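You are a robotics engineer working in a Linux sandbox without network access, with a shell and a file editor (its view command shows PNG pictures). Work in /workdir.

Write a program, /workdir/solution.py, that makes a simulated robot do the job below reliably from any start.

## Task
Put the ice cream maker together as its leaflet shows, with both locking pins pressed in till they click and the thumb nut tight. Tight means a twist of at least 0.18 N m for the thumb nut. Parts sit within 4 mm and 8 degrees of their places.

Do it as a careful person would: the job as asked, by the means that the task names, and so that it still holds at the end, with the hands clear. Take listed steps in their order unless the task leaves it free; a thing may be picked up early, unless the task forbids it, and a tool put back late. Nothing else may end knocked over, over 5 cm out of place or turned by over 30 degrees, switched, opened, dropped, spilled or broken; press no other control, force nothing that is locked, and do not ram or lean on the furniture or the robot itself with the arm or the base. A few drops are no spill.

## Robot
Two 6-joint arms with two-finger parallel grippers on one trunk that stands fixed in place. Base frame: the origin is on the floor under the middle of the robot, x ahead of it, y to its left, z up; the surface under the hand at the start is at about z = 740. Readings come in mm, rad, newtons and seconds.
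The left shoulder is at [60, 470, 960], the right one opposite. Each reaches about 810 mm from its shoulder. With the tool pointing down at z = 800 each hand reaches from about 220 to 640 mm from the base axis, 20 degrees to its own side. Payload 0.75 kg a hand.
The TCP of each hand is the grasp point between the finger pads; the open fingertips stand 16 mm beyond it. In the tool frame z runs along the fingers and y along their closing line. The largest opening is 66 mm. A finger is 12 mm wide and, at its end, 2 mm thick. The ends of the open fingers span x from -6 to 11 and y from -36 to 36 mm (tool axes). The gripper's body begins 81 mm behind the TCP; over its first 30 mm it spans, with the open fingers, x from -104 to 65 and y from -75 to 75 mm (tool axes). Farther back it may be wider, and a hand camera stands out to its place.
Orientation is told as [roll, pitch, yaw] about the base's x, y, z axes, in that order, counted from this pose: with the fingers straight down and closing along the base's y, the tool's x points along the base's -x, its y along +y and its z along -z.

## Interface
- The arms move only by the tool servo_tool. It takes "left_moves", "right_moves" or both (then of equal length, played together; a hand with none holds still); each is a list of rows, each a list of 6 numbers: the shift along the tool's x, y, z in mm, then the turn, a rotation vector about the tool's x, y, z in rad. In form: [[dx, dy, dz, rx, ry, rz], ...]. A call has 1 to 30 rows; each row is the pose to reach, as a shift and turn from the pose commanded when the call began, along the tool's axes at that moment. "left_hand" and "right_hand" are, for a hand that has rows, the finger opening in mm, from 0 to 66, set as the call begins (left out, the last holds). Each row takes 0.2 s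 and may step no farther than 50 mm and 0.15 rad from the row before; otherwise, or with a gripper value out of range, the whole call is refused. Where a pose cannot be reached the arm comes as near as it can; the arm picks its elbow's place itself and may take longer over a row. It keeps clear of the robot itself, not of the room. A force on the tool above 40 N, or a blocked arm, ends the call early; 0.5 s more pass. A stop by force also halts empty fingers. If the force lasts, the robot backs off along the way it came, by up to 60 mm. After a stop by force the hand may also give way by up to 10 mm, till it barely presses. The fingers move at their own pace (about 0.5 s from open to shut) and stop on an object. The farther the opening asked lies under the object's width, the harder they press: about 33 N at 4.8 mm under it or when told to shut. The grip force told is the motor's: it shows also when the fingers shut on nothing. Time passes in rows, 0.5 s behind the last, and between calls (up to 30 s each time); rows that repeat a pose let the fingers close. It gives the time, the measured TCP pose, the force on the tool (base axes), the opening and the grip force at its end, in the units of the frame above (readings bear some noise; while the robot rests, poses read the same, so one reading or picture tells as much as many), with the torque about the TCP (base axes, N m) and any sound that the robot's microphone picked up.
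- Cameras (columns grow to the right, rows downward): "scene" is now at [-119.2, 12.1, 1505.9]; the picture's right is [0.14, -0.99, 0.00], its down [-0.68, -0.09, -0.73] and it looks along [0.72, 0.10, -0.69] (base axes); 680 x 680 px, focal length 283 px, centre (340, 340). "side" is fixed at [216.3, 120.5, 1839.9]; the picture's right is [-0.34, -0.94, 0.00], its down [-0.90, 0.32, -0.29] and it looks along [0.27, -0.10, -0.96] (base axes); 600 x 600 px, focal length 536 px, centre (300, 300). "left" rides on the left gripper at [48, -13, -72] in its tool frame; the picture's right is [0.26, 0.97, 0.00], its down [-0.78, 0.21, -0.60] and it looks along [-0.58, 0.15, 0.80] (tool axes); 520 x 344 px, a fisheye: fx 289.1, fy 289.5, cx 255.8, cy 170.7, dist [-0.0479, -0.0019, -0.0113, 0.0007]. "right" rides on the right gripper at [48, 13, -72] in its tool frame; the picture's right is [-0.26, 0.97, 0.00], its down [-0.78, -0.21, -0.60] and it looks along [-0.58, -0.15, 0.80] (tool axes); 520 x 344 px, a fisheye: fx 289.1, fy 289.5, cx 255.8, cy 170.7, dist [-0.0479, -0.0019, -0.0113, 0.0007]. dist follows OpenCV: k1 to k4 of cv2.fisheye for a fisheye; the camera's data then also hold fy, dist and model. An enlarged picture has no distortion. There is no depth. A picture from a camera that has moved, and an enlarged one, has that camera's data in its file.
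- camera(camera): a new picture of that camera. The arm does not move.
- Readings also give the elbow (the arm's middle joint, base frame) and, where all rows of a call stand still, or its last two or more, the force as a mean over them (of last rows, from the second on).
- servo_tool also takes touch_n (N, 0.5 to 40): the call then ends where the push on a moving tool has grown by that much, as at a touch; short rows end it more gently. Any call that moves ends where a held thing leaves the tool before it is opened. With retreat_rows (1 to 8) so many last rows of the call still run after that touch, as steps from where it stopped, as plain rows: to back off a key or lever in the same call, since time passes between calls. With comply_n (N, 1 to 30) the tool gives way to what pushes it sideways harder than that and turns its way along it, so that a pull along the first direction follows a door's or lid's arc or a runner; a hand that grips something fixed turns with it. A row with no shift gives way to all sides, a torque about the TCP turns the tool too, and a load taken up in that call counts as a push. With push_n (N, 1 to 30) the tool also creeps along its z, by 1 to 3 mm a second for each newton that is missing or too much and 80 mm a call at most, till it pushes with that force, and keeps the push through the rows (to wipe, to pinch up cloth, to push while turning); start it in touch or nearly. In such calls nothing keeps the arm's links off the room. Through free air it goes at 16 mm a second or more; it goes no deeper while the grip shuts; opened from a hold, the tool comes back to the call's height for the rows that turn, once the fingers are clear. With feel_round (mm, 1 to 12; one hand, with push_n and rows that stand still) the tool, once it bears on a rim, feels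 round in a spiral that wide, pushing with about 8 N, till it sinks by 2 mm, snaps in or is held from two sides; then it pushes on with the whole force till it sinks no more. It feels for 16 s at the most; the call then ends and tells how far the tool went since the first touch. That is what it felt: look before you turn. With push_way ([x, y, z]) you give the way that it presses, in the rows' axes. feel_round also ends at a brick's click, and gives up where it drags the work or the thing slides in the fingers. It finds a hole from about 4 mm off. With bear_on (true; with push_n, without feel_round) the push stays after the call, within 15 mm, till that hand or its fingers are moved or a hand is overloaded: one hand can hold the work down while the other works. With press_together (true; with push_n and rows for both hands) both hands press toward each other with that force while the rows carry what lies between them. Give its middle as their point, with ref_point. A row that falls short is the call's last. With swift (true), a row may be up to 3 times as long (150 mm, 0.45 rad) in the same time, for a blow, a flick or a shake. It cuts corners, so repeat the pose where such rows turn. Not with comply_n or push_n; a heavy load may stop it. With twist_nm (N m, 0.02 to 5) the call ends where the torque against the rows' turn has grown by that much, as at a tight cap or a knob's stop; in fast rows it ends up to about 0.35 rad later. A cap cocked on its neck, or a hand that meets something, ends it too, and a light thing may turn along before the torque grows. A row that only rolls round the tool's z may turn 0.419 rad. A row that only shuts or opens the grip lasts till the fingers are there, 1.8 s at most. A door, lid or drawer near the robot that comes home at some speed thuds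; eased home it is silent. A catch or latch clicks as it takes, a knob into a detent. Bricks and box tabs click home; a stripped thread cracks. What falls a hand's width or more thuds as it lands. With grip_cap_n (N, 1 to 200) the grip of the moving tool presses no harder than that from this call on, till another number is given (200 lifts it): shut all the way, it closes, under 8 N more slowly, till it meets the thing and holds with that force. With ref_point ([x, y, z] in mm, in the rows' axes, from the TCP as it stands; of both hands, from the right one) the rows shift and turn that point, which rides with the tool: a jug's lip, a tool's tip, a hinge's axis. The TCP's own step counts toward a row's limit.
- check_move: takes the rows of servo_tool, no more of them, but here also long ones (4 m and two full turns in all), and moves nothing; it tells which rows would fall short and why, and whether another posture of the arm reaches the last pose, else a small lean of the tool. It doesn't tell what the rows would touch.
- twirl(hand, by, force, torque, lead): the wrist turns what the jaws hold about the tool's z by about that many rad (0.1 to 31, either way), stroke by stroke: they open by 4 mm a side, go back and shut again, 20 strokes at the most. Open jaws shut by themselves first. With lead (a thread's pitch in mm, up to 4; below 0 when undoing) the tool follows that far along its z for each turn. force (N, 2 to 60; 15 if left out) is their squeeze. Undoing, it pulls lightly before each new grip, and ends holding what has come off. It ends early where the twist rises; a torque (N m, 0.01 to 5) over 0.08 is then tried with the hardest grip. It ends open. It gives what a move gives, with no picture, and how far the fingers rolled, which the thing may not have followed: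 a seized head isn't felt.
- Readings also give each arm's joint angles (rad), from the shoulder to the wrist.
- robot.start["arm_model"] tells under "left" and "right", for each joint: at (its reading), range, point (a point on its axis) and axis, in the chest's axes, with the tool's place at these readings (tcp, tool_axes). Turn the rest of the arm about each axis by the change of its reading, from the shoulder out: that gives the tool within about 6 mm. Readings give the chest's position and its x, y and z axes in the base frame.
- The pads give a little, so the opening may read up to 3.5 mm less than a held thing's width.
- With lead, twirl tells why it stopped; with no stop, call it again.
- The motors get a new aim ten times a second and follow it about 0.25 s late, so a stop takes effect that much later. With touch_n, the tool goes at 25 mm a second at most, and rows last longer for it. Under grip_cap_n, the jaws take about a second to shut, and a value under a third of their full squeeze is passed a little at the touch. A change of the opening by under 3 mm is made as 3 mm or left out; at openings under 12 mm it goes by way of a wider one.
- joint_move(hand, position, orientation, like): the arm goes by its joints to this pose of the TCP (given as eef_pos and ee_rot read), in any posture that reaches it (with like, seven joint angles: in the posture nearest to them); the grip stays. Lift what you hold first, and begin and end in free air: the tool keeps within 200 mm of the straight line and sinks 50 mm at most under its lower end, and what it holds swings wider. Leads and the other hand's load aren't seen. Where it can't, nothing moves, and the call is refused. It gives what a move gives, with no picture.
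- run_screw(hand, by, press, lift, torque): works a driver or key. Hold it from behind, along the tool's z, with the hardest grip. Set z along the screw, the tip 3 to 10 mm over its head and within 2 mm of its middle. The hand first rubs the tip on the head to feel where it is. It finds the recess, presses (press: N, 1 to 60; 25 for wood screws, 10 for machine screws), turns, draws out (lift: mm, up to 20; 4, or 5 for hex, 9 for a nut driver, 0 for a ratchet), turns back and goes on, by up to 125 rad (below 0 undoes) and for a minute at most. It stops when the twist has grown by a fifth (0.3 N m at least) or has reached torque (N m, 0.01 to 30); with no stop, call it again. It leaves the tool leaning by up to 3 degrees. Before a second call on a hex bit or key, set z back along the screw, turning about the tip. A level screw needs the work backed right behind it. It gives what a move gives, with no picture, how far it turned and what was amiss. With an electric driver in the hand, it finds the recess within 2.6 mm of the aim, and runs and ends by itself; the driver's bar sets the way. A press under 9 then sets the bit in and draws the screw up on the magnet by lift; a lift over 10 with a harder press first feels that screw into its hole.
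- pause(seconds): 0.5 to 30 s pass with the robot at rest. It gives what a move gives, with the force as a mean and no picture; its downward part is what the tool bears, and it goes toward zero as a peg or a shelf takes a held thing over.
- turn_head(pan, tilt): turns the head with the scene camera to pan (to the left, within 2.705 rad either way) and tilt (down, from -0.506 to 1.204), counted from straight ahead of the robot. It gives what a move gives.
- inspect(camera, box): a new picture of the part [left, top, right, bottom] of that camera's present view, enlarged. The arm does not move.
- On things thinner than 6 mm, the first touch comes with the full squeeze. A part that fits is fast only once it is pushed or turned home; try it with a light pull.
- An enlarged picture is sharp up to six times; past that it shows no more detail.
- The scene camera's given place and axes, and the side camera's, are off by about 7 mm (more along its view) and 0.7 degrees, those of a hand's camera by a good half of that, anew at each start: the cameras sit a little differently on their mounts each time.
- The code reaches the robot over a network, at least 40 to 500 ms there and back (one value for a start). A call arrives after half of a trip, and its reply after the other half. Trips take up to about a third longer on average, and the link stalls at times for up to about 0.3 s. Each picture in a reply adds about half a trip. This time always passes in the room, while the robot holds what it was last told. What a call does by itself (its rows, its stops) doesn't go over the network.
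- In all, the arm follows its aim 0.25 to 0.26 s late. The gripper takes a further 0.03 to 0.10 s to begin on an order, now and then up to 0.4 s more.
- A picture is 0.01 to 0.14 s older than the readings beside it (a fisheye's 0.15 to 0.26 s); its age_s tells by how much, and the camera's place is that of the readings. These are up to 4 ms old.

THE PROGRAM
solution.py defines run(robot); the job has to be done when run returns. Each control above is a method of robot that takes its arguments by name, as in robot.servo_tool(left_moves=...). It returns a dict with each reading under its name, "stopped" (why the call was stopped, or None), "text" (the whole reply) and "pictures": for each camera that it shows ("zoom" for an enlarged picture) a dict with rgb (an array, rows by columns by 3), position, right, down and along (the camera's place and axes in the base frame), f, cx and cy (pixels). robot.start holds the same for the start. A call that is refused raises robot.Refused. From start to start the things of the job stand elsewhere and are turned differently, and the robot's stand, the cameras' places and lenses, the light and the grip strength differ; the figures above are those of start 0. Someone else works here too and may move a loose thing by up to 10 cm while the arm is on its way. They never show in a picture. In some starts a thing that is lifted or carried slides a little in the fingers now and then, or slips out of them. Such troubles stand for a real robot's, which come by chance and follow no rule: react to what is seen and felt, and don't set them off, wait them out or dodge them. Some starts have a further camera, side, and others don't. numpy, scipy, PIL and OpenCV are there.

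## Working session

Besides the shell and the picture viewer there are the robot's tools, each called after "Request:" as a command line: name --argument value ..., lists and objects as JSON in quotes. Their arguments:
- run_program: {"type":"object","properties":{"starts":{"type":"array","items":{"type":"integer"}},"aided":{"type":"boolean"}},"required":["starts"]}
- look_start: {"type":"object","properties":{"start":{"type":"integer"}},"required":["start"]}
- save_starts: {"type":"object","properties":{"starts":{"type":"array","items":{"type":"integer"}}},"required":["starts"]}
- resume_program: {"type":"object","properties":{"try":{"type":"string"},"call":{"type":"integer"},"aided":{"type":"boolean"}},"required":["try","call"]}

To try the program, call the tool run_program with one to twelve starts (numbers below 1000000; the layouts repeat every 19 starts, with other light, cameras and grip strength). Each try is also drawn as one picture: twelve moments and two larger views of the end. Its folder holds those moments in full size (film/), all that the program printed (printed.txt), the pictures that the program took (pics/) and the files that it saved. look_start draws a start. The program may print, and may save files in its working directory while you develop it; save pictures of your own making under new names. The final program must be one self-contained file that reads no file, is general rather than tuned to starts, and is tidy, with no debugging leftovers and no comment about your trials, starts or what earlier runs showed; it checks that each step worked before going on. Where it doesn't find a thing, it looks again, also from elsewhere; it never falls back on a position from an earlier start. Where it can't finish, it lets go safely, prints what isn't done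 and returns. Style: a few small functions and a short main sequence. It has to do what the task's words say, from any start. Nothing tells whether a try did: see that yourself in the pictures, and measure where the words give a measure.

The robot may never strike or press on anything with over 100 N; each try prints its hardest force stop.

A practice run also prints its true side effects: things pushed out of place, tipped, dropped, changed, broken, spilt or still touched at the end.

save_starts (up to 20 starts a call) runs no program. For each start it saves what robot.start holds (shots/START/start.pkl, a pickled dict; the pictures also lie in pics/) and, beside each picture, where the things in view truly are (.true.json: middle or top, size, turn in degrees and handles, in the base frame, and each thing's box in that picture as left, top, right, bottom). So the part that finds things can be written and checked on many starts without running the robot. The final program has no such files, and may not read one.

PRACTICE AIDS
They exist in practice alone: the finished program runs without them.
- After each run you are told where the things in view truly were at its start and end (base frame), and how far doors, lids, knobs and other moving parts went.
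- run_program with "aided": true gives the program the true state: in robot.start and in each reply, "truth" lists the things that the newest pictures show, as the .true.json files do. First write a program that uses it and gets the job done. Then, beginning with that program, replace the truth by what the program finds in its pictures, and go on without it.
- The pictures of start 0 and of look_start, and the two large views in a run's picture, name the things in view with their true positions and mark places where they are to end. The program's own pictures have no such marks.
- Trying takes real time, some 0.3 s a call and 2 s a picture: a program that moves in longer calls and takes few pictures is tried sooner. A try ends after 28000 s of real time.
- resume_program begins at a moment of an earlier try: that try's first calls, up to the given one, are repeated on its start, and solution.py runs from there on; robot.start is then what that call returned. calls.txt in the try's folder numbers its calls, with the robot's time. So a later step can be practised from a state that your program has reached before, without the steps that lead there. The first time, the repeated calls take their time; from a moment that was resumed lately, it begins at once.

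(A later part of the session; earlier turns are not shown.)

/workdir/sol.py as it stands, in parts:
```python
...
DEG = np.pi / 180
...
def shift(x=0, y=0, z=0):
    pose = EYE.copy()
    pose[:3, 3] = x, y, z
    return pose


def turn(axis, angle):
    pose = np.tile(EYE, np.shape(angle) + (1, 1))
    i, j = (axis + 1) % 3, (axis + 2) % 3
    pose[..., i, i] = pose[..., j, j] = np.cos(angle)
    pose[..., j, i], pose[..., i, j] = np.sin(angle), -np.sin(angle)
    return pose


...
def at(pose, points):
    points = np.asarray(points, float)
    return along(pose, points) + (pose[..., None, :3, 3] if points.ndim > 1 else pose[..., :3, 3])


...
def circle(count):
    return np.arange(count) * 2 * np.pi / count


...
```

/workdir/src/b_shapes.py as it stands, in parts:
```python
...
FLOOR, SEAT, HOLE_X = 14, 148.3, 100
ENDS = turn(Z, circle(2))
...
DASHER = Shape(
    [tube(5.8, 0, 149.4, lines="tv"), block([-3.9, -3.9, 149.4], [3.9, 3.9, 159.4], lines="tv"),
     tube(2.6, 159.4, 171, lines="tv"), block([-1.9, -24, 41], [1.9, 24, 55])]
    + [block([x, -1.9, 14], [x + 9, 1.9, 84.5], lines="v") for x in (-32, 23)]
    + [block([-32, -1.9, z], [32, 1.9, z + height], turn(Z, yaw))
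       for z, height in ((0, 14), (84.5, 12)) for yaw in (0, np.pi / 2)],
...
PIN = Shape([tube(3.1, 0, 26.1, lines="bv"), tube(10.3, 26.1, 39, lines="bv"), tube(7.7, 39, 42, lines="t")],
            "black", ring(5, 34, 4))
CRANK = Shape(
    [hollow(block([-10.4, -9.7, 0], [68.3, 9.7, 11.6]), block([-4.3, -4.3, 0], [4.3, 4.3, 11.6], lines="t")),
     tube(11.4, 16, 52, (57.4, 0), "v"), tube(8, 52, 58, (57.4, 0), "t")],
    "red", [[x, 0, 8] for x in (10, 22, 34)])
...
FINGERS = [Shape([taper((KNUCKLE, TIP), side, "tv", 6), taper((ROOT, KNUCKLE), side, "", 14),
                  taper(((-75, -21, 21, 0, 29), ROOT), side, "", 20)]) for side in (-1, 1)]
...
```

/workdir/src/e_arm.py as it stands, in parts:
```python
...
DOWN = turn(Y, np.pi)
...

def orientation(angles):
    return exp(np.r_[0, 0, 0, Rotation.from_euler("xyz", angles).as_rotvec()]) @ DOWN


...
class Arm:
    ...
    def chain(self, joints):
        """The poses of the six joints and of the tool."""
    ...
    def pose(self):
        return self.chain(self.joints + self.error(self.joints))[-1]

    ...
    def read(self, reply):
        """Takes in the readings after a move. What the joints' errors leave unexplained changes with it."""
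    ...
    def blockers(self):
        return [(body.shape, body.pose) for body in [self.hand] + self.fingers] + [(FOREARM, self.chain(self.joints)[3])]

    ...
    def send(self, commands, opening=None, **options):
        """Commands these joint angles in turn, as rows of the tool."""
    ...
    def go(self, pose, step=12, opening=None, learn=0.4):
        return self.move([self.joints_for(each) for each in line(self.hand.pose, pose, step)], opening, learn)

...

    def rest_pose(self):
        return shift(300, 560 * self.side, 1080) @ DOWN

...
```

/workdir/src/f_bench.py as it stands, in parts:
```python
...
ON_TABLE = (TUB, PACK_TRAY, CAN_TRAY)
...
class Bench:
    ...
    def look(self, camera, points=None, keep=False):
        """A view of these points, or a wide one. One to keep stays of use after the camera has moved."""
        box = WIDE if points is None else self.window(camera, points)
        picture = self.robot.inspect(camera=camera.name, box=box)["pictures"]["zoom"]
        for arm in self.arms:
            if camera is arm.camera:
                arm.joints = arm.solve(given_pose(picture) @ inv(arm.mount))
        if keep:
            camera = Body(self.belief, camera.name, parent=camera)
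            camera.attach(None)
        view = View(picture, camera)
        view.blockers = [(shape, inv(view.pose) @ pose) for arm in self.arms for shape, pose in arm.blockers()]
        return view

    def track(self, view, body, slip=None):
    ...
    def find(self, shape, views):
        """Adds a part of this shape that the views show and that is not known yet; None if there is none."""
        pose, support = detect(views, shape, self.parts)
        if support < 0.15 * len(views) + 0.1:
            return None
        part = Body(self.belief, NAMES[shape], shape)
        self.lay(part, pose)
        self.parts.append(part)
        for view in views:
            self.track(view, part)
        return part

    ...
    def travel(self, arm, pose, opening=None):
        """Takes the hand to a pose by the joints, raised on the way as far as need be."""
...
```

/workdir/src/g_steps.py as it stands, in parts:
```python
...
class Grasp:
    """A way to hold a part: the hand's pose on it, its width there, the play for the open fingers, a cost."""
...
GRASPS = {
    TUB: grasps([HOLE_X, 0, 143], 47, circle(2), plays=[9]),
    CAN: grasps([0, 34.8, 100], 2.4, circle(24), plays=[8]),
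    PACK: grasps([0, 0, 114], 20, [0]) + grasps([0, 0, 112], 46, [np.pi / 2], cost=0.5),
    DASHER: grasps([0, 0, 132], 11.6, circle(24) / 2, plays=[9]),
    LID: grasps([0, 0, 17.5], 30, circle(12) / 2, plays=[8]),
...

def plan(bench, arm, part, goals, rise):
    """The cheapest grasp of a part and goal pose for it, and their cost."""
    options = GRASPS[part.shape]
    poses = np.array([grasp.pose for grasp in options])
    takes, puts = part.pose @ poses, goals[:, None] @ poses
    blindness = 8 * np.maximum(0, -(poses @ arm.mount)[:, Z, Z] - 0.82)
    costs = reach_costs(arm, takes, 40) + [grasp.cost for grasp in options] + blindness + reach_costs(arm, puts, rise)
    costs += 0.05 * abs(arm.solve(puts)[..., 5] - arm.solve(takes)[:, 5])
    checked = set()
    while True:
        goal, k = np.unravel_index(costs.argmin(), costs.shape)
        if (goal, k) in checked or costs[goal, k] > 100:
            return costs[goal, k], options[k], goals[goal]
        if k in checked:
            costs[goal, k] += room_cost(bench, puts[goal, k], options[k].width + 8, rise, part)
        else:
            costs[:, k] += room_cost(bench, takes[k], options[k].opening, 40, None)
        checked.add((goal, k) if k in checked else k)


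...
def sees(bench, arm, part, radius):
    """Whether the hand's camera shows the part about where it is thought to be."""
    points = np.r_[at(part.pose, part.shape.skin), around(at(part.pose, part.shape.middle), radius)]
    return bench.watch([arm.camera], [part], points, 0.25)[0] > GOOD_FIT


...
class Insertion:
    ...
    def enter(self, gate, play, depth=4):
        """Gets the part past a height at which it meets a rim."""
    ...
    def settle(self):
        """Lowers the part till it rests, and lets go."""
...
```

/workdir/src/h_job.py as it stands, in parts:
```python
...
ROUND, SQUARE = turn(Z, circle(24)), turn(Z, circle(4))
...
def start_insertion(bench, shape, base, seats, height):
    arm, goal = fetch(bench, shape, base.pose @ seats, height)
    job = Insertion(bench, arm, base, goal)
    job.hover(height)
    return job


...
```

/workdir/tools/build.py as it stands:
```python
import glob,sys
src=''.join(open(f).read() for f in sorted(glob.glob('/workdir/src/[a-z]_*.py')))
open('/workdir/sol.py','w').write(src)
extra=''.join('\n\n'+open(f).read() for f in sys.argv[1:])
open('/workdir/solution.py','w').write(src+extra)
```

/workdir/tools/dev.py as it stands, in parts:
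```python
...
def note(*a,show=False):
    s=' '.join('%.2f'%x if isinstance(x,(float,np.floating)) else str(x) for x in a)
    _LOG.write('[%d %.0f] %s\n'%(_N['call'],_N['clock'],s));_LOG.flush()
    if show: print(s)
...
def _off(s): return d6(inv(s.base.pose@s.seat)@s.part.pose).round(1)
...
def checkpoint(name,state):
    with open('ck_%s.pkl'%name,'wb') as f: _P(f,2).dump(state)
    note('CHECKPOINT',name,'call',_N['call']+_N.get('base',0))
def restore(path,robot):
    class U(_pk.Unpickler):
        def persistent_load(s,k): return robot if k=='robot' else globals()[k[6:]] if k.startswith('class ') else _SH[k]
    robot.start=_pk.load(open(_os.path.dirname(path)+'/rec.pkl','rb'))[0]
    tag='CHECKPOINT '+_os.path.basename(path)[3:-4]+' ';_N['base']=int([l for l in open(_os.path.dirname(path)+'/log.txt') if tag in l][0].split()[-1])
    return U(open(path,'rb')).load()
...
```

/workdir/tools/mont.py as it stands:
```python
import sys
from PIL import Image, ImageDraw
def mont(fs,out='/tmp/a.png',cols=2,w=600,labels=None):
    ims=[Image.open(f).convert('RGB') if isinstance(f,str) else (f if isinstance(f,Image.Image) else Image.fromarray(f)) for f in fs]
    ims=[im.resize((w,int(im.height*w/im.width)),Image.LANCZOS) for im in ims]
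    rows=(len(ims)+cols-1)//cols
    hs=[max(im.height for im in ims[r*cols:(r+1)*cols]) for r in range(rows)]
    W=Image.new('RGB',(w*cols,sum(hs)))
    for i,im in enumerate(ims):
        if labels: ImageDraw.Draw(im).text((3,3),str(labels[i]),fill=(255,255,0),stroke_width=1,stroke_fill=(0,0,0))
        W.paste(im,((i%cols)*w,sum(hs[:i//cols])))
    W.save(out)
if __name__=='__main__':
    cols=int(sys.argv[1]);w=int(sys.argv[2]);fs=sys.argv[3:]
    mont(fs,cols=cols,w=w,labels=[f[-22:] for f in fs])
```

Request:
run_program --starts '[38,41,42,46]' --aided true

```text
start 38: the program ran to its end; ended at 21 s after 8 calls; force stops 0; side effects: none; picture: runs/014_start38/film.png
truly, at the start (base frame, mm): ice cream tub middle [461.0, 93.0, 818.0], turned -11.0 degrees; ice pack middle [542.0, 445.0, 808.0], turned 0.0 degrees; ice pack middle [629.0, 429.0, 802.0], turned -45.0 degrees; ice pack middle [541.0, 325.0, 808.0], turned 0.0 degrees; ice pack middle [541.0, 265.0, 808.0], turned 0.0 degrees; cream can middle [413.0, -277.0, 803.0], turned 59.0 degrees; dasher middle [560.0, -255.0, 831.0], turned -89.0 degrees; cream can lid middle [492.0, -122.0, 757.0], turned 22.0 degrees; cross bar middle [345.0, 423.0, 764.0], turned 114.0 degrees; hand crank middle [496.0, -248.0, 775.0], turned -96.0 degrees; locking pin middle [466.0, 381.0, 757.0], turned 26.0 degrees; locking pin middle [494.0, 451.0, 756.0], turned 90.0 degrees; thumb nut middle [451.0, 286.0, 754.0], turned 180.0 degrees; cream can tray middle [494.0, -196.0, 753.0], turned -89.0 degrees; ice pack tray middle [457.0, 356.0, 755.0], turned -90.0 degrees
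truly, at the end (base frame, mm): ice cream tub middle [461.0, 93.0, 818.0], turned -11.0 degrees; ice pack middle [542.0, 445.0, 808.0], turned 0.0 degrees; ice pack middle [629.0, 429.0, 802.0], turned -45.0 degrees; ice pack middle [541.0, 325.0, 808.0], turned 0.0 degrees; ice pack middle [541.0, 265.0, 808.0], turned 0.0 degrees; cream can middle [413.0, -277.0, 803.0], turned 59.0 degrees; dasher middle [560.0, -255.0, 831.0], turned -89.0 degrees; cream can lid middle [492.0, -122.0, 757.0], turned 22.0 degrees; cross bar middle [345.0, 423.0, 764.0], turned 114.0 degrees; hand crank middle [496.0, -248.0, 775.0], turned -96.0 degrees; locking pin middle [466.0, 381.0, 757.0], turned 26.0 degrees; locking pin middle [494.0, 451.0, 756.0], turned 90.0 degrees; thumb nut middle [451.0, 286.0, 754.0], turned 180.0 degrees; ice pack tray middle [457.0, 356.0, 755.0], turned -90.0 degrees
Traceback (most recent call last):
  File "solution.py", line 1343, in run
    try: main(robot)
         ~~~~^^^^^^^
  File "solution.py", line 1352, in run
    b=Bench(robot);tub=take_stock(b);checkpoint('stock',b)
                       ~~~~~~~~~~^^^
  File "solution.py", line 1136, in take_stock
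    views.append(bench.survey(arm, tray.pose[:3, 3] + [ahead, 0, 20], heading * arm.side, 370))
                                   ^^^^^^^^^
AttributeError: 'NoneType' object has no attribute 'pose'

calls 8 pics 4 clock 20.80 real 45

start 41: the program ran to its end; ended at 637 s after 303 calls; force stops 0; side effects: none; picture: runs/014_start41/film.png
truly, at the start (base frame, mm): ice cream tub middle [500.0, 34.0, 818.0], turned 11.0 degrees; ice pack middle [431.0, 318.0, 808.0], turned -105.0 degrees; ice pack middle [496.0, 390.0, 808.0], turned 99.0 degrees; ice pack middle [555.0, 275.0, 808.0], turned 0.0 degrees; ice pack middle [555.0, 215.0, 808.0], turned 0.0 degrees; cream can middle [482.0, -202.0, 803.0], turned 2.0 degrees; dasher middle [646.0, -259.0, 825.0], turned -128.0 degrees; cream can lid middle [385.0, -169.0, 757.0], turned -93.0 degrees; cross bar middle [333.0, 396.0, 760.0], turned -72.0 degrees; hand crank middle [402.0, -316.0, 775.0], turned 70.0 degrees; locking pin middle [475.0, 322.0, 757.0], turned -123.0 degrees; locking pin middle [609.0, 367.0, 753.0], turned -14.0 degrees; thumb nut middle [438.0, 262.0, 754.0], turned 91.0 degrees; ice pack tray middle [470.0, 305.0, 755.0], turned -90.0 degrees; cream can tray middle [441.0, -237.0, 753.0], turned -93.0 degrees
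truly, at the end (base frame, mm): ice cream tub middle [317.0, -5.0, 818.0], turned 10.0 degrees; ice pack middle [350.0, 41.0, 816.0], turned -36.0 degrees; ice pack middle [273.0, 26.0, 816.0], turned 55.0 degrees; ice pack middle [364.0, -39.0, 816.0], turned 55.0 degrees; ice pack middle [284.0, -51.0, 816.0], turned -35.0 degrees; cream can middle [318.0, -4.0, 811.0], turned 31.0 degrees; dasher middle [318.0, -4.0, 844.0], turned -80.0 degrees; cream can lid middle [318.0, -4.0, 873.0], turned -76.0 degrees; cross bar middle [317.0, -4.0, 896.0], turned -170.0 degrees; hand crank middle [402.0, -316.0, 775.0], turned 70.0 degrees; locking pin middle [484.0, 316.0, 757.0], turned -123.0 degrees; locking pin middle [609.0, 367.0, 753.0], turned -14.0 degrees; thumb nut middle [438.0, 262.0, 754.0], turned 91.0 degrees; cream can tray middle [441.0, -237.0, 753.0], turned -93.0 degrees; ice pack tray middle [470.0, 305.0, 755.0], turned -90.0 degrees
SEATED can [-0.5  0.6  2.4  0.1  0.   0.1]
SEATED ice pack [-1.1 -2.5 -0.  -0.7 -0.2  0.6]
SEATED ice pack [-1.  -1.   0.4 -0.1  0.3 -0. ]
SEATED ice pack [ 0.2 -0.7  0.3  0.4 -0.2  0.2]
SEATED ice pack [ 0.3  0.5 -0.2 -0.  -0.4  0. ]
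SEATED dasher [ 1.3 -1.5  1.6  0.  -0.7  0.1]
SEATED lid [ 0.3 -0.9  0.4  0.2 -0.   0. ]
SEATED cross bar [-0.1  0.1 -1.1  0.4 -0.2  0.2]
calls 303 pics 85 clock 636.00 real 1180

start 42: the program ran to its end; ended at 734 s after 301 calls; force stops 0; side effects: none; picture: runs/014_start42/film.png
truly, at the start (base frame, mm): ice cream tub middle [488.0, 57.0, 818.0], turned -174.0 degrees; ice pack middle [653.0, 375.0, 802.0], turned -146.0 degrees; ice pack middle [470.0, 464.0, 808.0], turned -167.0 degrees; ice pack middle [448.0, 310.0, 808.0], turned 25.0 degrees; ice pack middle [555.0, 265.0, 808.0], turned 0.0 degrees; cream can middle [488.0, -185.0, 803.0], turned 32.0 degrees; dasher middle [636.0, -277.0, 825.0], turned -104.0 degrees; cream can lid middle [363.0, -174.0, 757.0], turned -84.0 degrees; cross bar middle [385.0, 355.0, 765.0], turned -90.0 degrees; hand crank middle [412.0, -288.0, 775.0], turned 159.0 degrees; locking pin middle [559.0, 325.0, 767.0], turned -97.0 degrees; locking pin middle [503.0, 333.0, 756.0], turned 38.0 degrees; thumb nut middle [553.0, 211.0, 751.0], turned -68.0 degrees; ice pack tray middle [470.0, 355.0, 755.0], turned -90.0 degrees; cream can tray middle [429.0, -232.0, 753.0], turned -84.0 degrees
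truly, at the end (base frame, mm): ice cream tub middle [319.0, 8.0, 818.0], turned -172.0 degrees; ice pack middle [286.0, -37.0, 816.0], turned 143.0 degrees; ice pack middle [353.0, 53.0, 816.0], turned 143.0 degrees; ice pack middle [364.0, -27.0, 816.0], turned -127.0 degrees; ice pack middle [274.0, 42.0, 816.0], turned -127.0 degrees; cream can middle [320.0, 8.0, 811.0], turned 59.0 degrees; dasher middle [320.0, 8.0, 844.0], turned -82.0 degrees; cream can lid middle [320.0, 9.0, 873.0], turned -60.0 degrees; cross bar middle [320.0, 7.0, 896.0], turned -172.0 degrees; hand crank middle [412.0, -288.0, 775.0], turned 159.0 degrees; locking pin middle [559.0, 325.0, 767.0], turned -98.0 degrees; locking pin middle [507.0, 327.0, 757.0], turned 38.0 degrees; thumb nut middle [553.0, 211.0, 751.0], turned -68.0 degrees; cream can tray middle [429.0, -232.0, 753.0], turned -84.0 degrees; ice pack tray middle [469.0, 355.0, 755.0], turned -90.0 degrees
SEATED can [-0.9  0.4  2.6 -0.1  0.1  0. ]
SEATED ice pack [ 0.5  0.6  0.2  0.2 -0.3 -0.5]
SEATED ice pack [-0.4  0.2  0.3  0.  -0.3  0.3]
SEATED ice pack [-0.5  0.  -0.1 -0.2  0.4  0.1]
SEATED ice pack [-0.  -2.3  0.9 -0.7 -0.2  0.2]
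SEATED dasher [ 1.6 -2.1  1.2 -0.3 -0.1  0.3]
SEATED lid [ 1.6  0.4  0.1  0.2  0.1 -0.2]
SEATED cross bar [ 0.4 -0.3 -0.9  0.7  0.2  0.1]
calls 301 pics 85 clock 732.30 real 1356

start 46: the program ran to its end; ended at 248 s after 83 calls; force stops 0; side effects: none; picture: runs/014_start46/film.png
truly, at the start (base frame, mm): ice cream tub middle [416.0, -70.0, 818.0], turned -91.0 degrees; ice pack middle [592.0, 275.0, 802.0], turned 178.0 degrees; ice pack middle [417.0, 225.0, 808.0], turned 179.0 degrees; ice pack middle [505.0, 175.0, 808.0], turned 0.0 degrees; ice pack middle [407.0, 175.0, 808.0], turned -179.0 degrees; cream can middle [485.0, -285.0, 803.0], turned -90.0 degrees; dasher middle [597.0, -330.0, 825.0], turned 15.0 degrees; cream can lid middle [363.0, -267.0, 757.0], turned -38.0 degrees; cross bar middle [335.0, 205.0, 765.0], turned -90.0 degrees; hand crank middle [331.0, -411.0, 775.0], turned 87.0 degrees; locking pin middle [604.0, 202.0, 748.0], turned 135.0 degrees; locking pin middle [415.0, 315.0, 756.0], turned 27.0 degrees; thumb nut middle [503.0, 346.0, 751.0], turned -13.0 degrees; cream can tray middle [420.0, -345.0, 753.0], turned -90.0 degrees
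truly, at the end (base frame, mm): ice cream tub middle [323.0, -9.0, 818.0], turned -99.0 degrees; ice pack middle [592.0, 275.0, 802.0], turned 178.0 degrees; ice pack middle [417.0, 225.0, 808.0], turned 179.0 degrees; ice pack middle [505.0, 175.0, 808.0], turned 0.0 degrees; ice pack middle [407.0, 175.0, 808.0], turned -179.0 degrees; cream can middle [324.0, -8.0, 811.0], turned -61.0 degrees; dasher middle [597.0, -330.0, 825.0], turned 15.0 degrees; cream can lid middle [363.0, -267.0, 757.0], turned -38.0 degrees; cross bar middle [335.0, 205.0, 765.0], turned -90.0 degrees; hand crank middle [331.0, -411.0, 775.0], turned 87.0 degrees; locking pin middle [604.0, 202.0, 748.0], turned 135.0 degrees; locking pin middle [415.0, 312.0, 757.0], turned -65.0 degrees; thumb nut middle [503.0, 346.0, 751.0], turned -13.0 degrees; ice pack tray middle [420.0, 205.0, 755.0], turned -90.0 degrees; green t-shirt middle [710.0, 412.0, 772.0], its own corners (two of the hem, then the upper outer ends) [[705.0, 491.0, 741.0], [713.0, 419.0, 741.0], [611.0, 363.0, 741.0], [786.0, 466.0, 741.0]], the middle of its top edge [687.0, 328.0, 745.0], 21% lying open; cream can tray middle [420.0, -345.0, 753.0], turned -90.0 degrees
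SEATED can [-0.5 -0.6  2.3  0.   0.  -0.1]
Trouble: the ice pack is not where it was
Trouble: the ice pack is not where it was
Trouble: the ice pack is not where it was
Trouble: the ice pack is not where it was
Trouble: the ice pack could not be taken
~~~~~~~^^^^^^^
  File "solution.py", line 1219, in fit_pack
    job = start_insertion(bench, PACK, tub, (shift(z=FLOOR) @ free[:, None] @ ENDS).reshape(-1, 4, 4), 125)
  File "solution.py", line 1202, in start_insertion
    arm, goal = fetch(bench, shape, base.pose @ seats, height)
                ~~~~~^^^^^^^^^^^^^^^^^^^^^^^^^^^^^^^^^^^^^^^^^
  File "solution.py", line 1182, in fetch
    raise Trouble(f"the {NAMES[shape]} could not be taken")
<run_path>.Trouble: the ice pack could not be taken

calls 83 pics 29 clock 247.40 real 503
```

```bash
cd /workdir; cut -c1-150 runs/014_start38/log.txt | head -14; grep -n -A60 "CHECKPOINT can" runs/014_start46/log.txt | cut -c1-170 | head -50; grep detect runs/014_start46/log.txt; grep CHECK runs/014_start41/log.txt runs/014_start42/log.txt; cd runs/014_start46; ls v*.jpg | tail -8
```

```text
[3 5] detect tub 1 0.68 [453.  79. 824.] tilt 0 0.5s
[3 5]   pic 1 scene f1135 tub 0.86 [-0.2  0.9  5.6  0.5 -0.2  0.1]
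[5 12]   move left 21 [ 408.  119. 1016.] err [-1.  -1.3 -2.7] w 66.00
[6 12]   pic 3 left f339 tub 0.83 [ -0.8 -25.1 -20.   -2.4  -1.3  -1. ]
[6 12]   pic 3 left f339 finger 0.78 [-3.6  2.7  2.8 -0.3  0.3  0.1]
[6 12]   pic 3 left f339 finger 1.00 [-2.9 -1.1  5.5 -0.   0.2 -0.2]
[6 12] detect tray 1 0.20 [452. 350. 757.] tilt 0 6.9s
[7 21]   move left 10 [ 400.  376. 1052.] err [-3.1  0.  -0.9] w 66.00
[8 21] detect tray 1 0.00 [693. 206. 757.] tilt 0 3.2s
[8 21] Traceback (most recent call last):
  File "solution.py", line 1343, in run
    try: main(robot)
         ~~~~^^^^^^^
  File "solution.py", line 1352, in run
127:[65 198] CHECKPOINT can call 65
128-[67 209]   move right 30 [ 296. -560. 1083.] err [-3.1 -0.   2.9] w 12.50
129-[67 209] plan left ice pack cost 1.58 w 46 62 pitch 24 q [-0.21  0.77  1.09 -0.44  1.23  1.51] [-1.08  0.68  1.22  0.08  0.83 -0.18] 0.4s
130-[68 215]   move left 17 [585. 295. 907.] err [-0.6  0.6 -3.9] w 62.00
131-[69 215] Trouble: the ice pack is not where it was
132-[70 218]   move left 1 [585. 295. 907.] err [ 0.9  0.7 -0.6] w 62.00
133-[71 221]   move left 5 [587. 315. 943.] err [ 1.6  0.  -9.9] w 62.00
134-[71 221] plan left ice pack cost 1.49 w 46 62 pitch 24 q [-0.45  0.58  1.42 -0.45  0.98  1.32] [-1.08  0.68  1.22  0.08  0.83 -0.18] 0.5s
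135-[72 224]   move left 7 [500. 194. 911.] err [ 1.2 -0.9 -4.4] w 62.00
136-[73 224] Trouble: the ice pack is not where it was
137-[74 227]   move left 1 [499. 195. 911.] err [ 0.2  1.2 -0.7] w 62.00
138-[75 230]   move left 5 [499. 217. 957.] err [-0.   2.2  0.5] w 62.00
139-[75 230] plan left ice pack cost 1.54 w 46 62 pitch 24 q [-0.43  0.31  1.89 -0.52  0.83  1.48] [-1.08  0.68  1.22  0.08  0.83 -0.18] 0.5s
140-[76 233]   move left 5 [413. 245. 917.] err [-0.7 -0.4  2. ] w 62.00
141-[77 233] Trouble: the ice pack is not where it was
142-[78 236]   move left 1 [413. 245. 917.] err [ 1.   0.5 -0.1] w 62.00
143-[79 238]   move left 5 [413. 267. 964.] err [-0.2  1.4  1.7] w 62.00
144-[79 238] plan left ice pack cost 1.68 w 46 62 pitch 24 q [-0.59  0.29  1.95 -0.45  0.6   0.98] [-1.08  0.68  1.22  0.08  0.83 -0.18] 0.7s
145-[80 242]   move left 5 [392. 201. 906.] err [-1.8  0.5 -0.2] w 62.00
146-[81 242] Trouble: the ice pack is not where it was
147-[82 245]   move left 1 [392. 201. 906.] err [ 1.   0.3 -0.2] w 62.00
148-[83 247]   move left 5 [386. 219. 955.] err [ 0.7 -0.7  2.6] w 62.00
149-[83 247] Trouble: the ice pack could not be taken
150-[83 247] ~~~~~~~^^^^^^^
151-  File "solution.py", line 1219, in fit_pack
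152-    job = start_insertion(bench, PACK, tub, (shift(z=FLOOR) @ free[:, None] @ ENDS).reshape(-1, 4, 4), 125)
153-  File "solution.py", line 1202, in start_insertion
154-    arm, goal = fetch(bench, shape, base.pose @ seats, height)
155-                ~~~~~^^^^^^^^^^^^^^^^^^^^^^^^^^^^^^^^^^^^^^^^^
156-  File "solution.py", line 1182, in fetch
157-    raise Trouble(f"the {NAMES[shape]} could not be taken")
158-<run_path>.Trouble: the ice pack could not be taken
159-
160-[83 247] calls 83 pics 29 clock 247.40 real 503
[3 4] detect tub 1 0.70 [417. -71. 825.] tilt 0 0.8s
[6 14] detect tray 1 0.51 [415. 202. 755.] tilt 0 3.5s
[14 42] detect cross bar 4 0.91 [331. 203. 762.] tilt 1 10.9s
[14 42] detect ice pack 4 0.94 [583. 269. 806.] tilt 0 16.0s
[14 42] detect ice pack 4 0.86 [412. 222. 808.] tilt 0 11.4s
[14 42] detect ice pack 4 0.80 [498. 171. 809.] tilt 0 12.7s
[14 42] detect ice pack 4 0.71 [401. 178. 800.] tilt 0 10.9s
[14 42] detect thumb nut 4 0.15 [547.  36. 761.] tilt 48 6.1s
[14 42] detect locking pin 4 0.74 [411. 314. 757.] tilt 93 8.8s
[14 42] detect locking pin 4 0.30 [701. 507. 761.] tilt 112 8.9s
[17 80] detect tray 1 0.61 [ 411. -348.  753.] tilt 0 0.8s
[25 106] detect can 4 2.16 [ 477. -287.  804.] tilt 0 1.8s
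[25 106] detect lid 4 3.01 [ 357. -269.  758.] tilt 0 1.3s
[25 106] detect crank 4 2.99 [ 324. -414.  776.] tilt 0 1.3s
[25 106] detect dasher 4 2.29 [ 591. -331.  827.] tilt 0 2.5s
runs/014_start41/log.txt:[25 89] CHECKPOINT stock call 25
runs/014_start41/log.txt:[40 132] CHECKPOINT near call 40
runs/014_start41/log.txt:[73 189] CHECKPOINT can call 73
runs/014_start41/log.txt:[194 428] CHECKPOINT packs call 194
runs/014_start41/log.txt:[228 496] CHECKPOINT dasher call 228
runs/014_start41/log.txt:[267 567] CHECKPOINT lid call 267
runs/014_start41/log.txt:[303 636] CHECKPOINT bar call 303
runs/014_start42/log.txt:[25 104] CHECKPOINT stock call 25
runs/014_start42/log.txt:[36 142] CHECKPOINT near call 36
runs/014_start42/log.txt:[69 214] CHECKPOINT can call 69
runs/014_start42/log.txt:[181 472] CHECKPOINT packs call 181
runs/014_start42/log.txt:[219 556] CHECKPOINT dasher call 219
runs/014_start42/log.txt:[265 650] CHECKPOINT lid call 265
runs/014_start42/log.txt:[301 732] CHECKPOINT bar call 301
v022.jpg
v023.jpg
v024.jpg
v025.jpg
v026.jpg
v027.jpg
v028.jpg
v029.jpg
```

```bash
cd /workdir && sed -n 1,22p runs/014_start46/log.txt | cut -c1-150; python3 tools/mont.py 4 450 runs/014_start38/v00[234].jpg runs/014_start46/v00[2-6].jpg
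```

```text
[3 4] detect tub 1 0.70 [417. -71. 825.] tilt 0 0.8s
[3 4]   pic 1 scene f1113 tub 0.85 [ 0.4  1.1  8.8 -0.5 -0.5 -2. ]
[5 14]   move left 26 [379.  17. 998.] err [-0.7 -0.3 -5.3] w 66.00
[6 14]   pic 3 left f339 tub 0.83 [  8.6  -8.5 -20.7  -0.2  -2.1   3.4]
[6 14]   pic 3 left f339 finger 0.81 [-2.6  3.   2.1 -0.3 -0.   0.2]
[6 14]   pic 3 left f339 finger 0.98 [-2.3 -0.9  4.6  0.  -0.  -0.2]
[6 14] detect tray 1 0.51 [415. 202. 755.] tilt 0 3.5s
[6 14]   pic 2 scene f1080 tray 0.81 [-0.4 -0.2  0.8  0.1  0.   0. ]
[7 22]   move left 12 [ 315.  221. 1043.] err [-0.8 -0.4  0.2] w 66.00
[10 31]   move left 28 [ 408.  224. 1045.] err [ 2.5 -0.5  0.8] w 66.00
[12 37]   move left 15 [ 455.  244. 1035.] err [-0.5  1.5 -1.1] w 66.00
[14 42]   move left 16 [ 298.  559. 1082.] err [-1.9 -1.3  2.5] w 66.00
[14 42] detect cross bar 4 0.91 [331. 203. 762.] tilt 1 10.9s
[14 42]   pic 2 scene f1080 cross bar 0.95 [-0.2  0.4  0.8  0.   0.6 -0.4]
[14 42] detect ice pack 4 0.94 [583. 269. 806.] tilt 0 16.0s
[14 42]   pic 2 scene f1080 ice pack 1.00 [ 1.8  0.7 -1.4 -0.1 -0.1  0.2]
[14 42] detect ice pack 4 0.86 [412. 222. 808.] tilt 0 11.4s
[14 42]   pic 2 scene f1080 ice pack 1.00 [-0.1 -0.  -0.1  0.  -0.  -0.5]
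[14 42] detect ice pack 4 0.80 [498. 171. 809.] tilt 0 12.7s
[14 42]   pic 2 scene f1080 ice pack 0.98 [-0.3  0.3 -0.2  0.2  0.  -2.1]
[14 42] detect ice pack 4 0.71 [401. 178. 800.] tilt 0 10.9s
[14 42]   pic 2 scene f1080 ice pack 0.82 [-1.3  0.6 -0.9  0.  -0.  -0.4]
```

```bash
cd /workdir && python3 - <<'E'
s=open('src/f_bench.py').read()
s=s.replace("""        view.blockers = [(shape, inv(view.pose) @ pose) for arm in self.arms for shape, pose in arm.blockers()]
""","""        view.blockers = [(shape, inv(view.pose) @ pose) for arm in self.arms for shape, pose in arm.blockers()
                         if shape in FINGERS or arm.name != camera.name]
""")
s=s.replace("if support < 0.15 * len(views) + 0.1:","if support < 0.15 * len(views) + (0 if shape in ON_TABLE else 0.1):")
open('src/f_bench.py','w').write(s)

s=open('src/e_arm.py').read()
s=s.replace("""

def orientation(""","""STIFFNESS = 1000 * np.array([70, 110, 190, 100, 90, 10])


def orientation(""")
s=s.replace("""    def rest_pose(""","""    def press(self, point, force):
        \"\"\"Presses straight down at a point for a moment: each joint is commanded beyond by what it gives way.\"\"\"
        axes = self.axes(self.joints)
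        gives = -force * (axes[Z] + np.cross(axes[3:].T, point)[:, Z]) / STIFFNESS
        slack = self.joints - self.lags.mean(0)
        return self.send([slack + share * gives for share in (0.3, 0.6, 0.8, 1, 1, 1, 1, 1)])

    def rest_pose(""")
open('src/e_arm.py','w').write(s)

s=open('src/g_steps.py').read()
s=s.replace('''def plan(bench, arm, part, goals, rise):
    """The cheapest grasp of a part and goal pose for it, and their cost."""
    options = GRASPS[part.shape]
''','''def plan(bench, arm, part, goals, rise, options=None):
    """The cheapest grasp of a part and goal pose for it, and their cost."""
    options = options or GRASPS[part.shape]
''')
open('src/g_steps.py','w').write(s)
E
cat >> src/h_job.py <<'E'
def fit_pin(bench, tub):
    pins = [part.local[:3, 3] for part in bench.parts if part.shape is PIN and part.parent is tub]
    holes = np.array([hole for hole in ENDS @ shift(HOLE_X, 0, SEAT - 14.4) if all(norm(pin - hole[:3, 3]) > 40 for pin in pins)])
    job = start_insertion(bench, PIN, tub, (holes[:, None] @ ROUND).reshape(-1, 4, 4), 50)
    job.enter(26.1, 1)
    job.enter(14.4, 0.8)
    job.settle()
    return job


def fit_crank(bench, dasher):
    job = start_insertion(bench, CRANK, dasher, shift(z=149.4) @ SQUARE, 45)
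    job.enter(21.6, 1.2)
    job.enter(10, 0.5)
    job.settle()
    return job.part


E
cat > e3.py <<'E'
import os
def txt(r): return [l for l in r['text'].split('\n') if not l.startswith(('left','right_','right j','chest','head','truth','clock'))]
@guarded
def run(robot):
    near=robot.start['right_eef_pos']
    b=restore('/workdir/runs/014_start41/ck_bar.pkl',robot);tub=b.parts[0]
    dasher=[p for p in b.parts if p.shape is DASHER][0]
    job=fit_pin(b,tub);checkpoint('pin',b)
    pin,arm=job.part,job.arm
    P=[Grasp(turn(Z,y)@shift(z=43)@turn(Y,p*DEG)@DOWN@shift(-4.2,0,-16),-8,4,(p/15)**2) for y in circle(24) for p in(-20,-10,0,10,20)]
    c,g,_=plan(b,arm,pin,pin.pose[None],0,P)
    b.travel(arm,pin.pose@shift(z=25)@g.pose,0);sees(b,arm,pin,40)
    for k in range(3): arm.go(pin.pose@shift(z=3)@g.pose,6)
    arm.go(pin.pose@shift(z=-1)@g.pose,learn=0)
    for F in(5,10,15,20,25,30):
        r=arm.press(at(arm.hand.pose,[4.2,0,16]),F)
        A=arm.axes(arm.joints);p=arm.chain(arm.joints)[-1][:3,3];f=np.array(r['left_mean force']);M=np.array(r['left_ft_torque'])
        note(F,f,r['left_ft_force'],'tip',at(inv(tub.pose)@arm.hand.pose,[4.2,0,16]),'e',np.degrees(arm.joints-arm.command),txt(r),show=True)
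        if 'click' in r['text']: break
    arm.go(shift(z=40)@arm.hand.pose,learn=0);job.look(.5);note('PIN',_off(job),show=True)
    checkpoint('pressed',b)
    fit_crank(b,dasher);checkpoint('crank',b)
E
python3 tools/build.py tools/dev.py e3.py
```

```text
(no output)
```

Request:
resume_program --try "runs/014_start41" --call 303

```text
start 41: the program ran to its end; ended at 733 s after 45 calls; force stops 1, the hardest at 40 N; side effects: ic pin2 is still touched; picture: runs/015_start41/film.png
truly, at the start (base frame, mm): ice cream tub middle [500.0, 34.0, 818.0], turned 11.0 degrees; ice pack middle [431.0, 318.0, 808.0], turned -105.0 degrees; ice pack middle [496.0, 390.0, 808.0], turned 99.0 degrees; ice pack middle [555.0, 275.0, 808.0], turned 0.0 degrees; ice pack middle [555.0, 215.0, 808.0], turned 0.0 degrees; cream can middle [482.0, -202.0, 803.0], turned 2.0 degrees; dasher middle [646.0, -259.0, 825.0], turned -128.0 degrees; cream can lid middle [385.0, -169.0, 757.0], turned -93.0 degrees; cross bar middle [333.0, 396.0, 760.0], turned -72.0 degrees; hand crank middle [402.0, -316.0, 775.0], turned 70.0 degrees; locking pin middle [475.0, 322.0, 757.0], turned -123.0 degrees; locking pin middle [609.0, 367.0, 753.0], turned -14.0 degrees; thumb nut middle [438.0, 262.0, 754.0], turned 91.0 degrees; ice pack tray middle [470.0, 305.0, 755.0], turned -90.0 degrees; cream can tray middle [441.0, -237.0, 753.0], turned -93.0 degrees
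truly, at the end (base frame, mm): ice cream tub middle [317.0, -5.0, 818.0], turned 10.0 degrees; ice pack middle [350.0, 41.0, 816.0], turned -36.0 degrees; ice pack middle [273.0, 26.0, 816.0], turned 55.0 degrees; ice pack middle [364.0, -39.0, 816.0], turned 55.0 degrees; ice pack middle [284.0, -51.0, 816.0], turned -35.0 degrees; cream can middle [318.0, -4.0, 811.0], turned 31.0 degrees; dasher middle [318.0, -4.0, 843.0], turned -81.0 degrees; cream can lid middle [318.0, -4.0, 873.0], turned -76.0 degrees; cross bar middle [317.0, -4.0, 896.0], turned -170.0 degrees; hand crank middle [402.0, -316.0, 775.0], turned 70.0 degrees; locking pin middle [483.0, 313.0, 757.0], turned -122.0 degrees; locking pin middle [414.0, 13.0, 899.0], turned 44.0 degrees; thumb nut middle [433.0, 261.0, 754.0], turned 92.0 degrees; cream can tray middle [441.0, -237.0, 753.0], turned -93.0 degrees; ice pack tray middle [464.0, 305.0, 755.0], turned -89.0 degrees; ice cream maker leaflet middle [813.0, 138.0, 873.0], turned -70.0 degrees
SEATED locking pin [0.8 0.7 7.8 2.1 0.8 0.4]
5 [ 1.19 -2.11  9.02] [-0.9, 1.8, 7.8] tip [ 97.52   0.57 182.1 ] e [-0.07  0.22 -0.26  0.02  0.18 -0.04] []
10 [-1.45  0.94 16.84] [-1.7, 2.1, 17.4] tip [ 96.14   1.82 180.29] e [-0.15 -1.28 -0.66  0.08  0.04 -0.3 ] []
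15 [ 3.18 -5.09 28.56] [4.5, -7.3, 30.5] tip [ 96.05   2.37 179.79] e [-0.11 -2.81 -1.3   0.21 -0.27 -0.36] []
Trouble: the left arm stopped: stopped in row 5 (left hand): the force on the tool passed its limit at 40 N (the readings are from after the stop); the commanded pose is now the measured one
n press
    return self.send([slack + share * gives for share in (0.3, 0.6, 0.8, 1, 1, 1, 1, 1)])
           ~~~~~~~~~^^^^^^^^^^^^^^^^^^^^^^^^^^^^^^^^^^^^^^^^^^^^^^^^^^^^^^^^^^^^^^^^^^^^^
  File "solution.py", line 647, in send
    raise Trouble(f"the {self.name} arm stopped: {reply['stopped']}")
<run_path>.Trouble: the left arm stopped: stopped in row 5 (left hand): the force on the tool passed its limit at 40 N (the readings are from after the stop); the commanded pose is now the measured one

calls 45 pics 9 clock 733.30 real 218
```

```bash
cd /workdir && cut -c1-190 runs/015_start41/log.txt | head -70; cd runs/015_start41; python3 ../../tools/mont.py 3 560 v*.jpg
```

```text
[0 0] plan left locking pin cost 16.28 w 20.60 25.60 pitch 80 q [-0.35  1.08  0.83  0.37  1.32 -2.37] [-0.56  0.88  1.26 -1.48  1.39 -1.01] 7.5s
[1 650]   move left 19 [610. 329. 807.] err [-0.7  1.4 -2.6] w 25.50
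[2 650]   pic 1 left f784 locking pin 0.85 [ 0.4 -0.7 -0.1 -4.5  1.2 -0.2]
[3 653]   move left 3 [613. 338. 780.] err [-0.3 -0.4 -2.5] w 25.50
[4 653]   pic 2 left f1077 locking pin 0.68 [-1.1  0.2 -0.2 -1.3  0.2 -0.2]
[5 656]   move left 3 [617. 345. 770.] err [ 2.4 -1.3  6.8] w 25.50
[6 658]   move left 2 [616. 345. 767.] err [ 1.8 -0.6  3.9] w 25.20
[7 659]   move left 1 [616. 346. 766.] err [ 1.9 -0.4  3.1] w 25.20
[8 661]   move left 1 [616. 346. 766.] err [ 1.6 -0.1  2.2] w 25.20
[9 662] grip left 0 19.60 33.00 [11.9, -3.5, 2.9]
[10 664]   move left 3 [610. 347. 778.] err [ -5.3   0.8 -14. ] w 19.60
[12 673]   move left 27 [416.  18. 955.] err [-0.3  1.  -2. ] w 19.60
[14 673]   pic 3 left f466 tub 0.75 [ 2.1 -0.2  0.1 -0.   0.2  0.8]
[14 673]   pic 3 left f466 locking pin 0.87 [  5.4   1.3  -2.   -1.4 -25.2   0.2]
[14 673]   pic 4 scene f1621 tub 0.76 [-1.9  0.1  0.   0.   0.  -0.2]
[14 673]   pic 4 scene f1621 locking pin 0.65 [ 0.5 -0.1 -1.2  0.1  0.2 -0. ]
[14 673] LOOK locking pin [ 15.7  -1.8  46.4  -1.3 -24.6  -0.8] base [312.2  -9.1 739.7  -0.1  -0.3   9.2] hand [  28.3   -0.2  -32.6   81.6   -4.2 -156.2]
[15 680]   move left 14 [417.  17. 949.] err [ 1.5 -0.2  1.5] w 19.60
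[17 680]   pic 5 left f502 tub 0.71 [0.7 0.3 0.8 0.1 0.1 0. ]
[17 680]   pic 5 left f502 locking pin 0.89 [-0.2  0.   0.2 -0.   0.3 -0. ]
[17 680]   pic 6 scene f1621 tub 0.74 [-0.6  0.   0.   0.  -0.  -0. ]
[17 680]   pic 6 scene f1621 locking pin 0.74 [-0.   0.2  0.3 -0.  -0.  -0. ]
[17 680] LOOK locking pin [-1.2  1.3 32.3  0.4  0.1 -0.2] base [312.3  -9.  739.8  -0.1  -0.3   9.2] hand [  28.2   -0.3  -32.3   81.8   -4.2 -156.1]
[18 684]   move left 1 [415.  17. 946.] err [-0.1 -0.   1. ] w 19.60
[18 684] AIM locking pin (29.1, 1) [-0.   0.1 30.1  0.2  0.1 -0.2]
[19 686]   move left 1 [415.  17. 943.] err [-0.1  0.1  0.6] w 19.60
[20 687]   move left 1 [415.  16. 942.] err [-0.2 -0.4  1.6] w 19.60
[21 688]   move left 1 [414.  16. 939.] err [-0.6 -0.6  1.6] w 19.60
[22 690]   move left 1 [414.  16. 935.] err [-0.5 -0.4  1.1] w 19.60
[22 690] SINK locking pin (22.1,) True [ 0.5 -0.3 19.3 -0.   0.1 -0.1]
[22 690] AIM locking pin (17.4, 0.8) [ 0.5 -0.3 19.3 -0.   0.1 -0.1]
[23 692]   move left 1 [414.  16. 934.] err [-0.5 -0.4  1.6] w 19.60
[24 693]   move left 1 [415.  16. 931.] err [-0.2 -0.3  2.1] w 19.60
[25 695]   move left 1 [415.  16. 930.] err [ 0.  -0.6  3.8] w 19.60
[26 696]   move left 1 [415.  15. 927.] err [-0.2 -1.2  4.1] w 19.60
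[27 698]   move left 1 [415.  15. 926.] err [-0.2 -1.2  6.3] w 19.60
[28 699]   move left 1 [415.  16. 924.] err [-0.2 -0.9  7.3] w 19.60
[28 699] SINK locking pin (10.4,) True [ 1.3  0.5  8.7  0.4 -0.6  0.2]
[29 701]   move left 1 [415.  16. 924.] err [-0.2 -1.   3.6] w 19.60
[30 702]   move left 1 [415.  16. 924.] err [-0.2 -1.   2.9] w 19.60
[31 704]   move left 1 [415.  16. 924.] err [-0.1 -0.9  5.8] w 19.60
[31 704] SINK locking pin (-4, 4) False [ 1.2  0.5  8.7  0.4 -0.5 -0.1]
[32 705]   move left 1 [415.  16. 924.] err [ 0.   0.2 -0.3] w 29.60
[33 708]   move left 5 [433.  54. 944.] err [ 0.1  0.3 -8.1] w 29.60
[35 708]   pic 7 left f644 tub 0.73 [ 0.5 -0.3 -0.6  0.1  0.1  0.5]
[35 708]   pic 7 left f644 locking pin 0.86 [ 0.1 -0.5 -0.9  0.  -1.6 -0.1]
[35 708]   pic 8 scene f1621 tub 0.75 [-0.6  0.3  0.   0.  -0.  -0.2]
[35 708]   pic 8 scene f1621 locking pin 0.78 [ 0.   0.2 -0.5  1.6  2.8  0.6]
[35 708] LOOK locking pin [0.8 0.7 7.8 2.1 0.8 0.4] base [312.3  -9.1 739.8  -0.1  -0.3   9.5] hand 
[35 708] SEATED locking pin [0.8 0.7 7.8 2.1 0.8 0.4]
[35 708] CHECKPOINT pin call 338
[35 708] plan left locking pin cost 3.04 w -8 0 pitch 10 q [-0.94  0.71  0.9   0.05  1.33 -0.07] [-0.94  0.71  0.9   0.05  1.33 -0.07] 0.1s
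[36 717]   move left 24 [407.   5. 966.] err [-0.3  0.2 -0.3] w 0.00
[37 717]   pic 9 left f810 locking pin 0.98 [ 0.2  0.6  0.8  2.1 -1.3  0.1]
[38 720]   move left 4 [408.   6. 940.] err [-0.2 -0.7 -4.8] w 0.00
[39 722]   move left 1 [407.   7. 940.] err [-0.7  0.3 -4.9] w 0.00
[40 723]   move left 1 [408.   7. 940.] err [ 0.  -0.1 -4.9] w 0.00
[41 725]   move left 1 [408.   6. 940.] err [-0.3 -0.2 -1. ] w 0.00
[42 727] 5 [ 1.19 -2.11  9.02] [-0.9, 1.8, 7.8] tip [ 97.52   0.57 182.1 ] e [-0.07  0.22 -0.26  0.02  0.18 -0.04] []
[43 729] 10 [-1.45  0.94 16.84] [-1.7, 2.1, 17.4] tip [ 96.14   1.82 180.29] e [-0.15 -1.28 -0.66  0.08  0.04 -0.3 ] []
[44 732] 15 [ 3.18 -5.09 28.56] [4.5, -7.3, 30.5] tip [ 96.05   2.37 179.79] e [-0.11 -2.81 -1.3   0.21 -0.27 -0.36] []
[45 733] TEXT servo_tool ["left joints allow a turn about the tool's z of: [2.967, -2.967]", 'stops so far: 1, the hardest at 40 N', 'stopped in row 5 (left hand): the force on the tool pass
[45 733] Trouble: the left arm stopped: stopped in row 5 (left hand): the force on the tool passed its limit at 40 N (the readings are from after the stop); the commanded pose is now the mea
[45 733] n press
    return self.send([slack + share * gives for share in (0.3, 0.6, 0.8, 1, 1, 1, 1, 1)])
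           ~~~~~~~~~^^^^^^^^^^^^^^^^^^^^^^^^^^^^^^^^^^^^^^^^^^^^^^^^^^^^^^^^^^^^^^^^^^^^^
  File "solution.py", line 647, in send
    raise Trouble(f"the {self.name} arm stopped: {reply['stopped']}")
<run_path>.Trouble: the left arm stopped: stopped in row 5 (left hand): the force on the tool passed its limit at 40 N (the readings are from after the stop); the commanded pose is now the m
```

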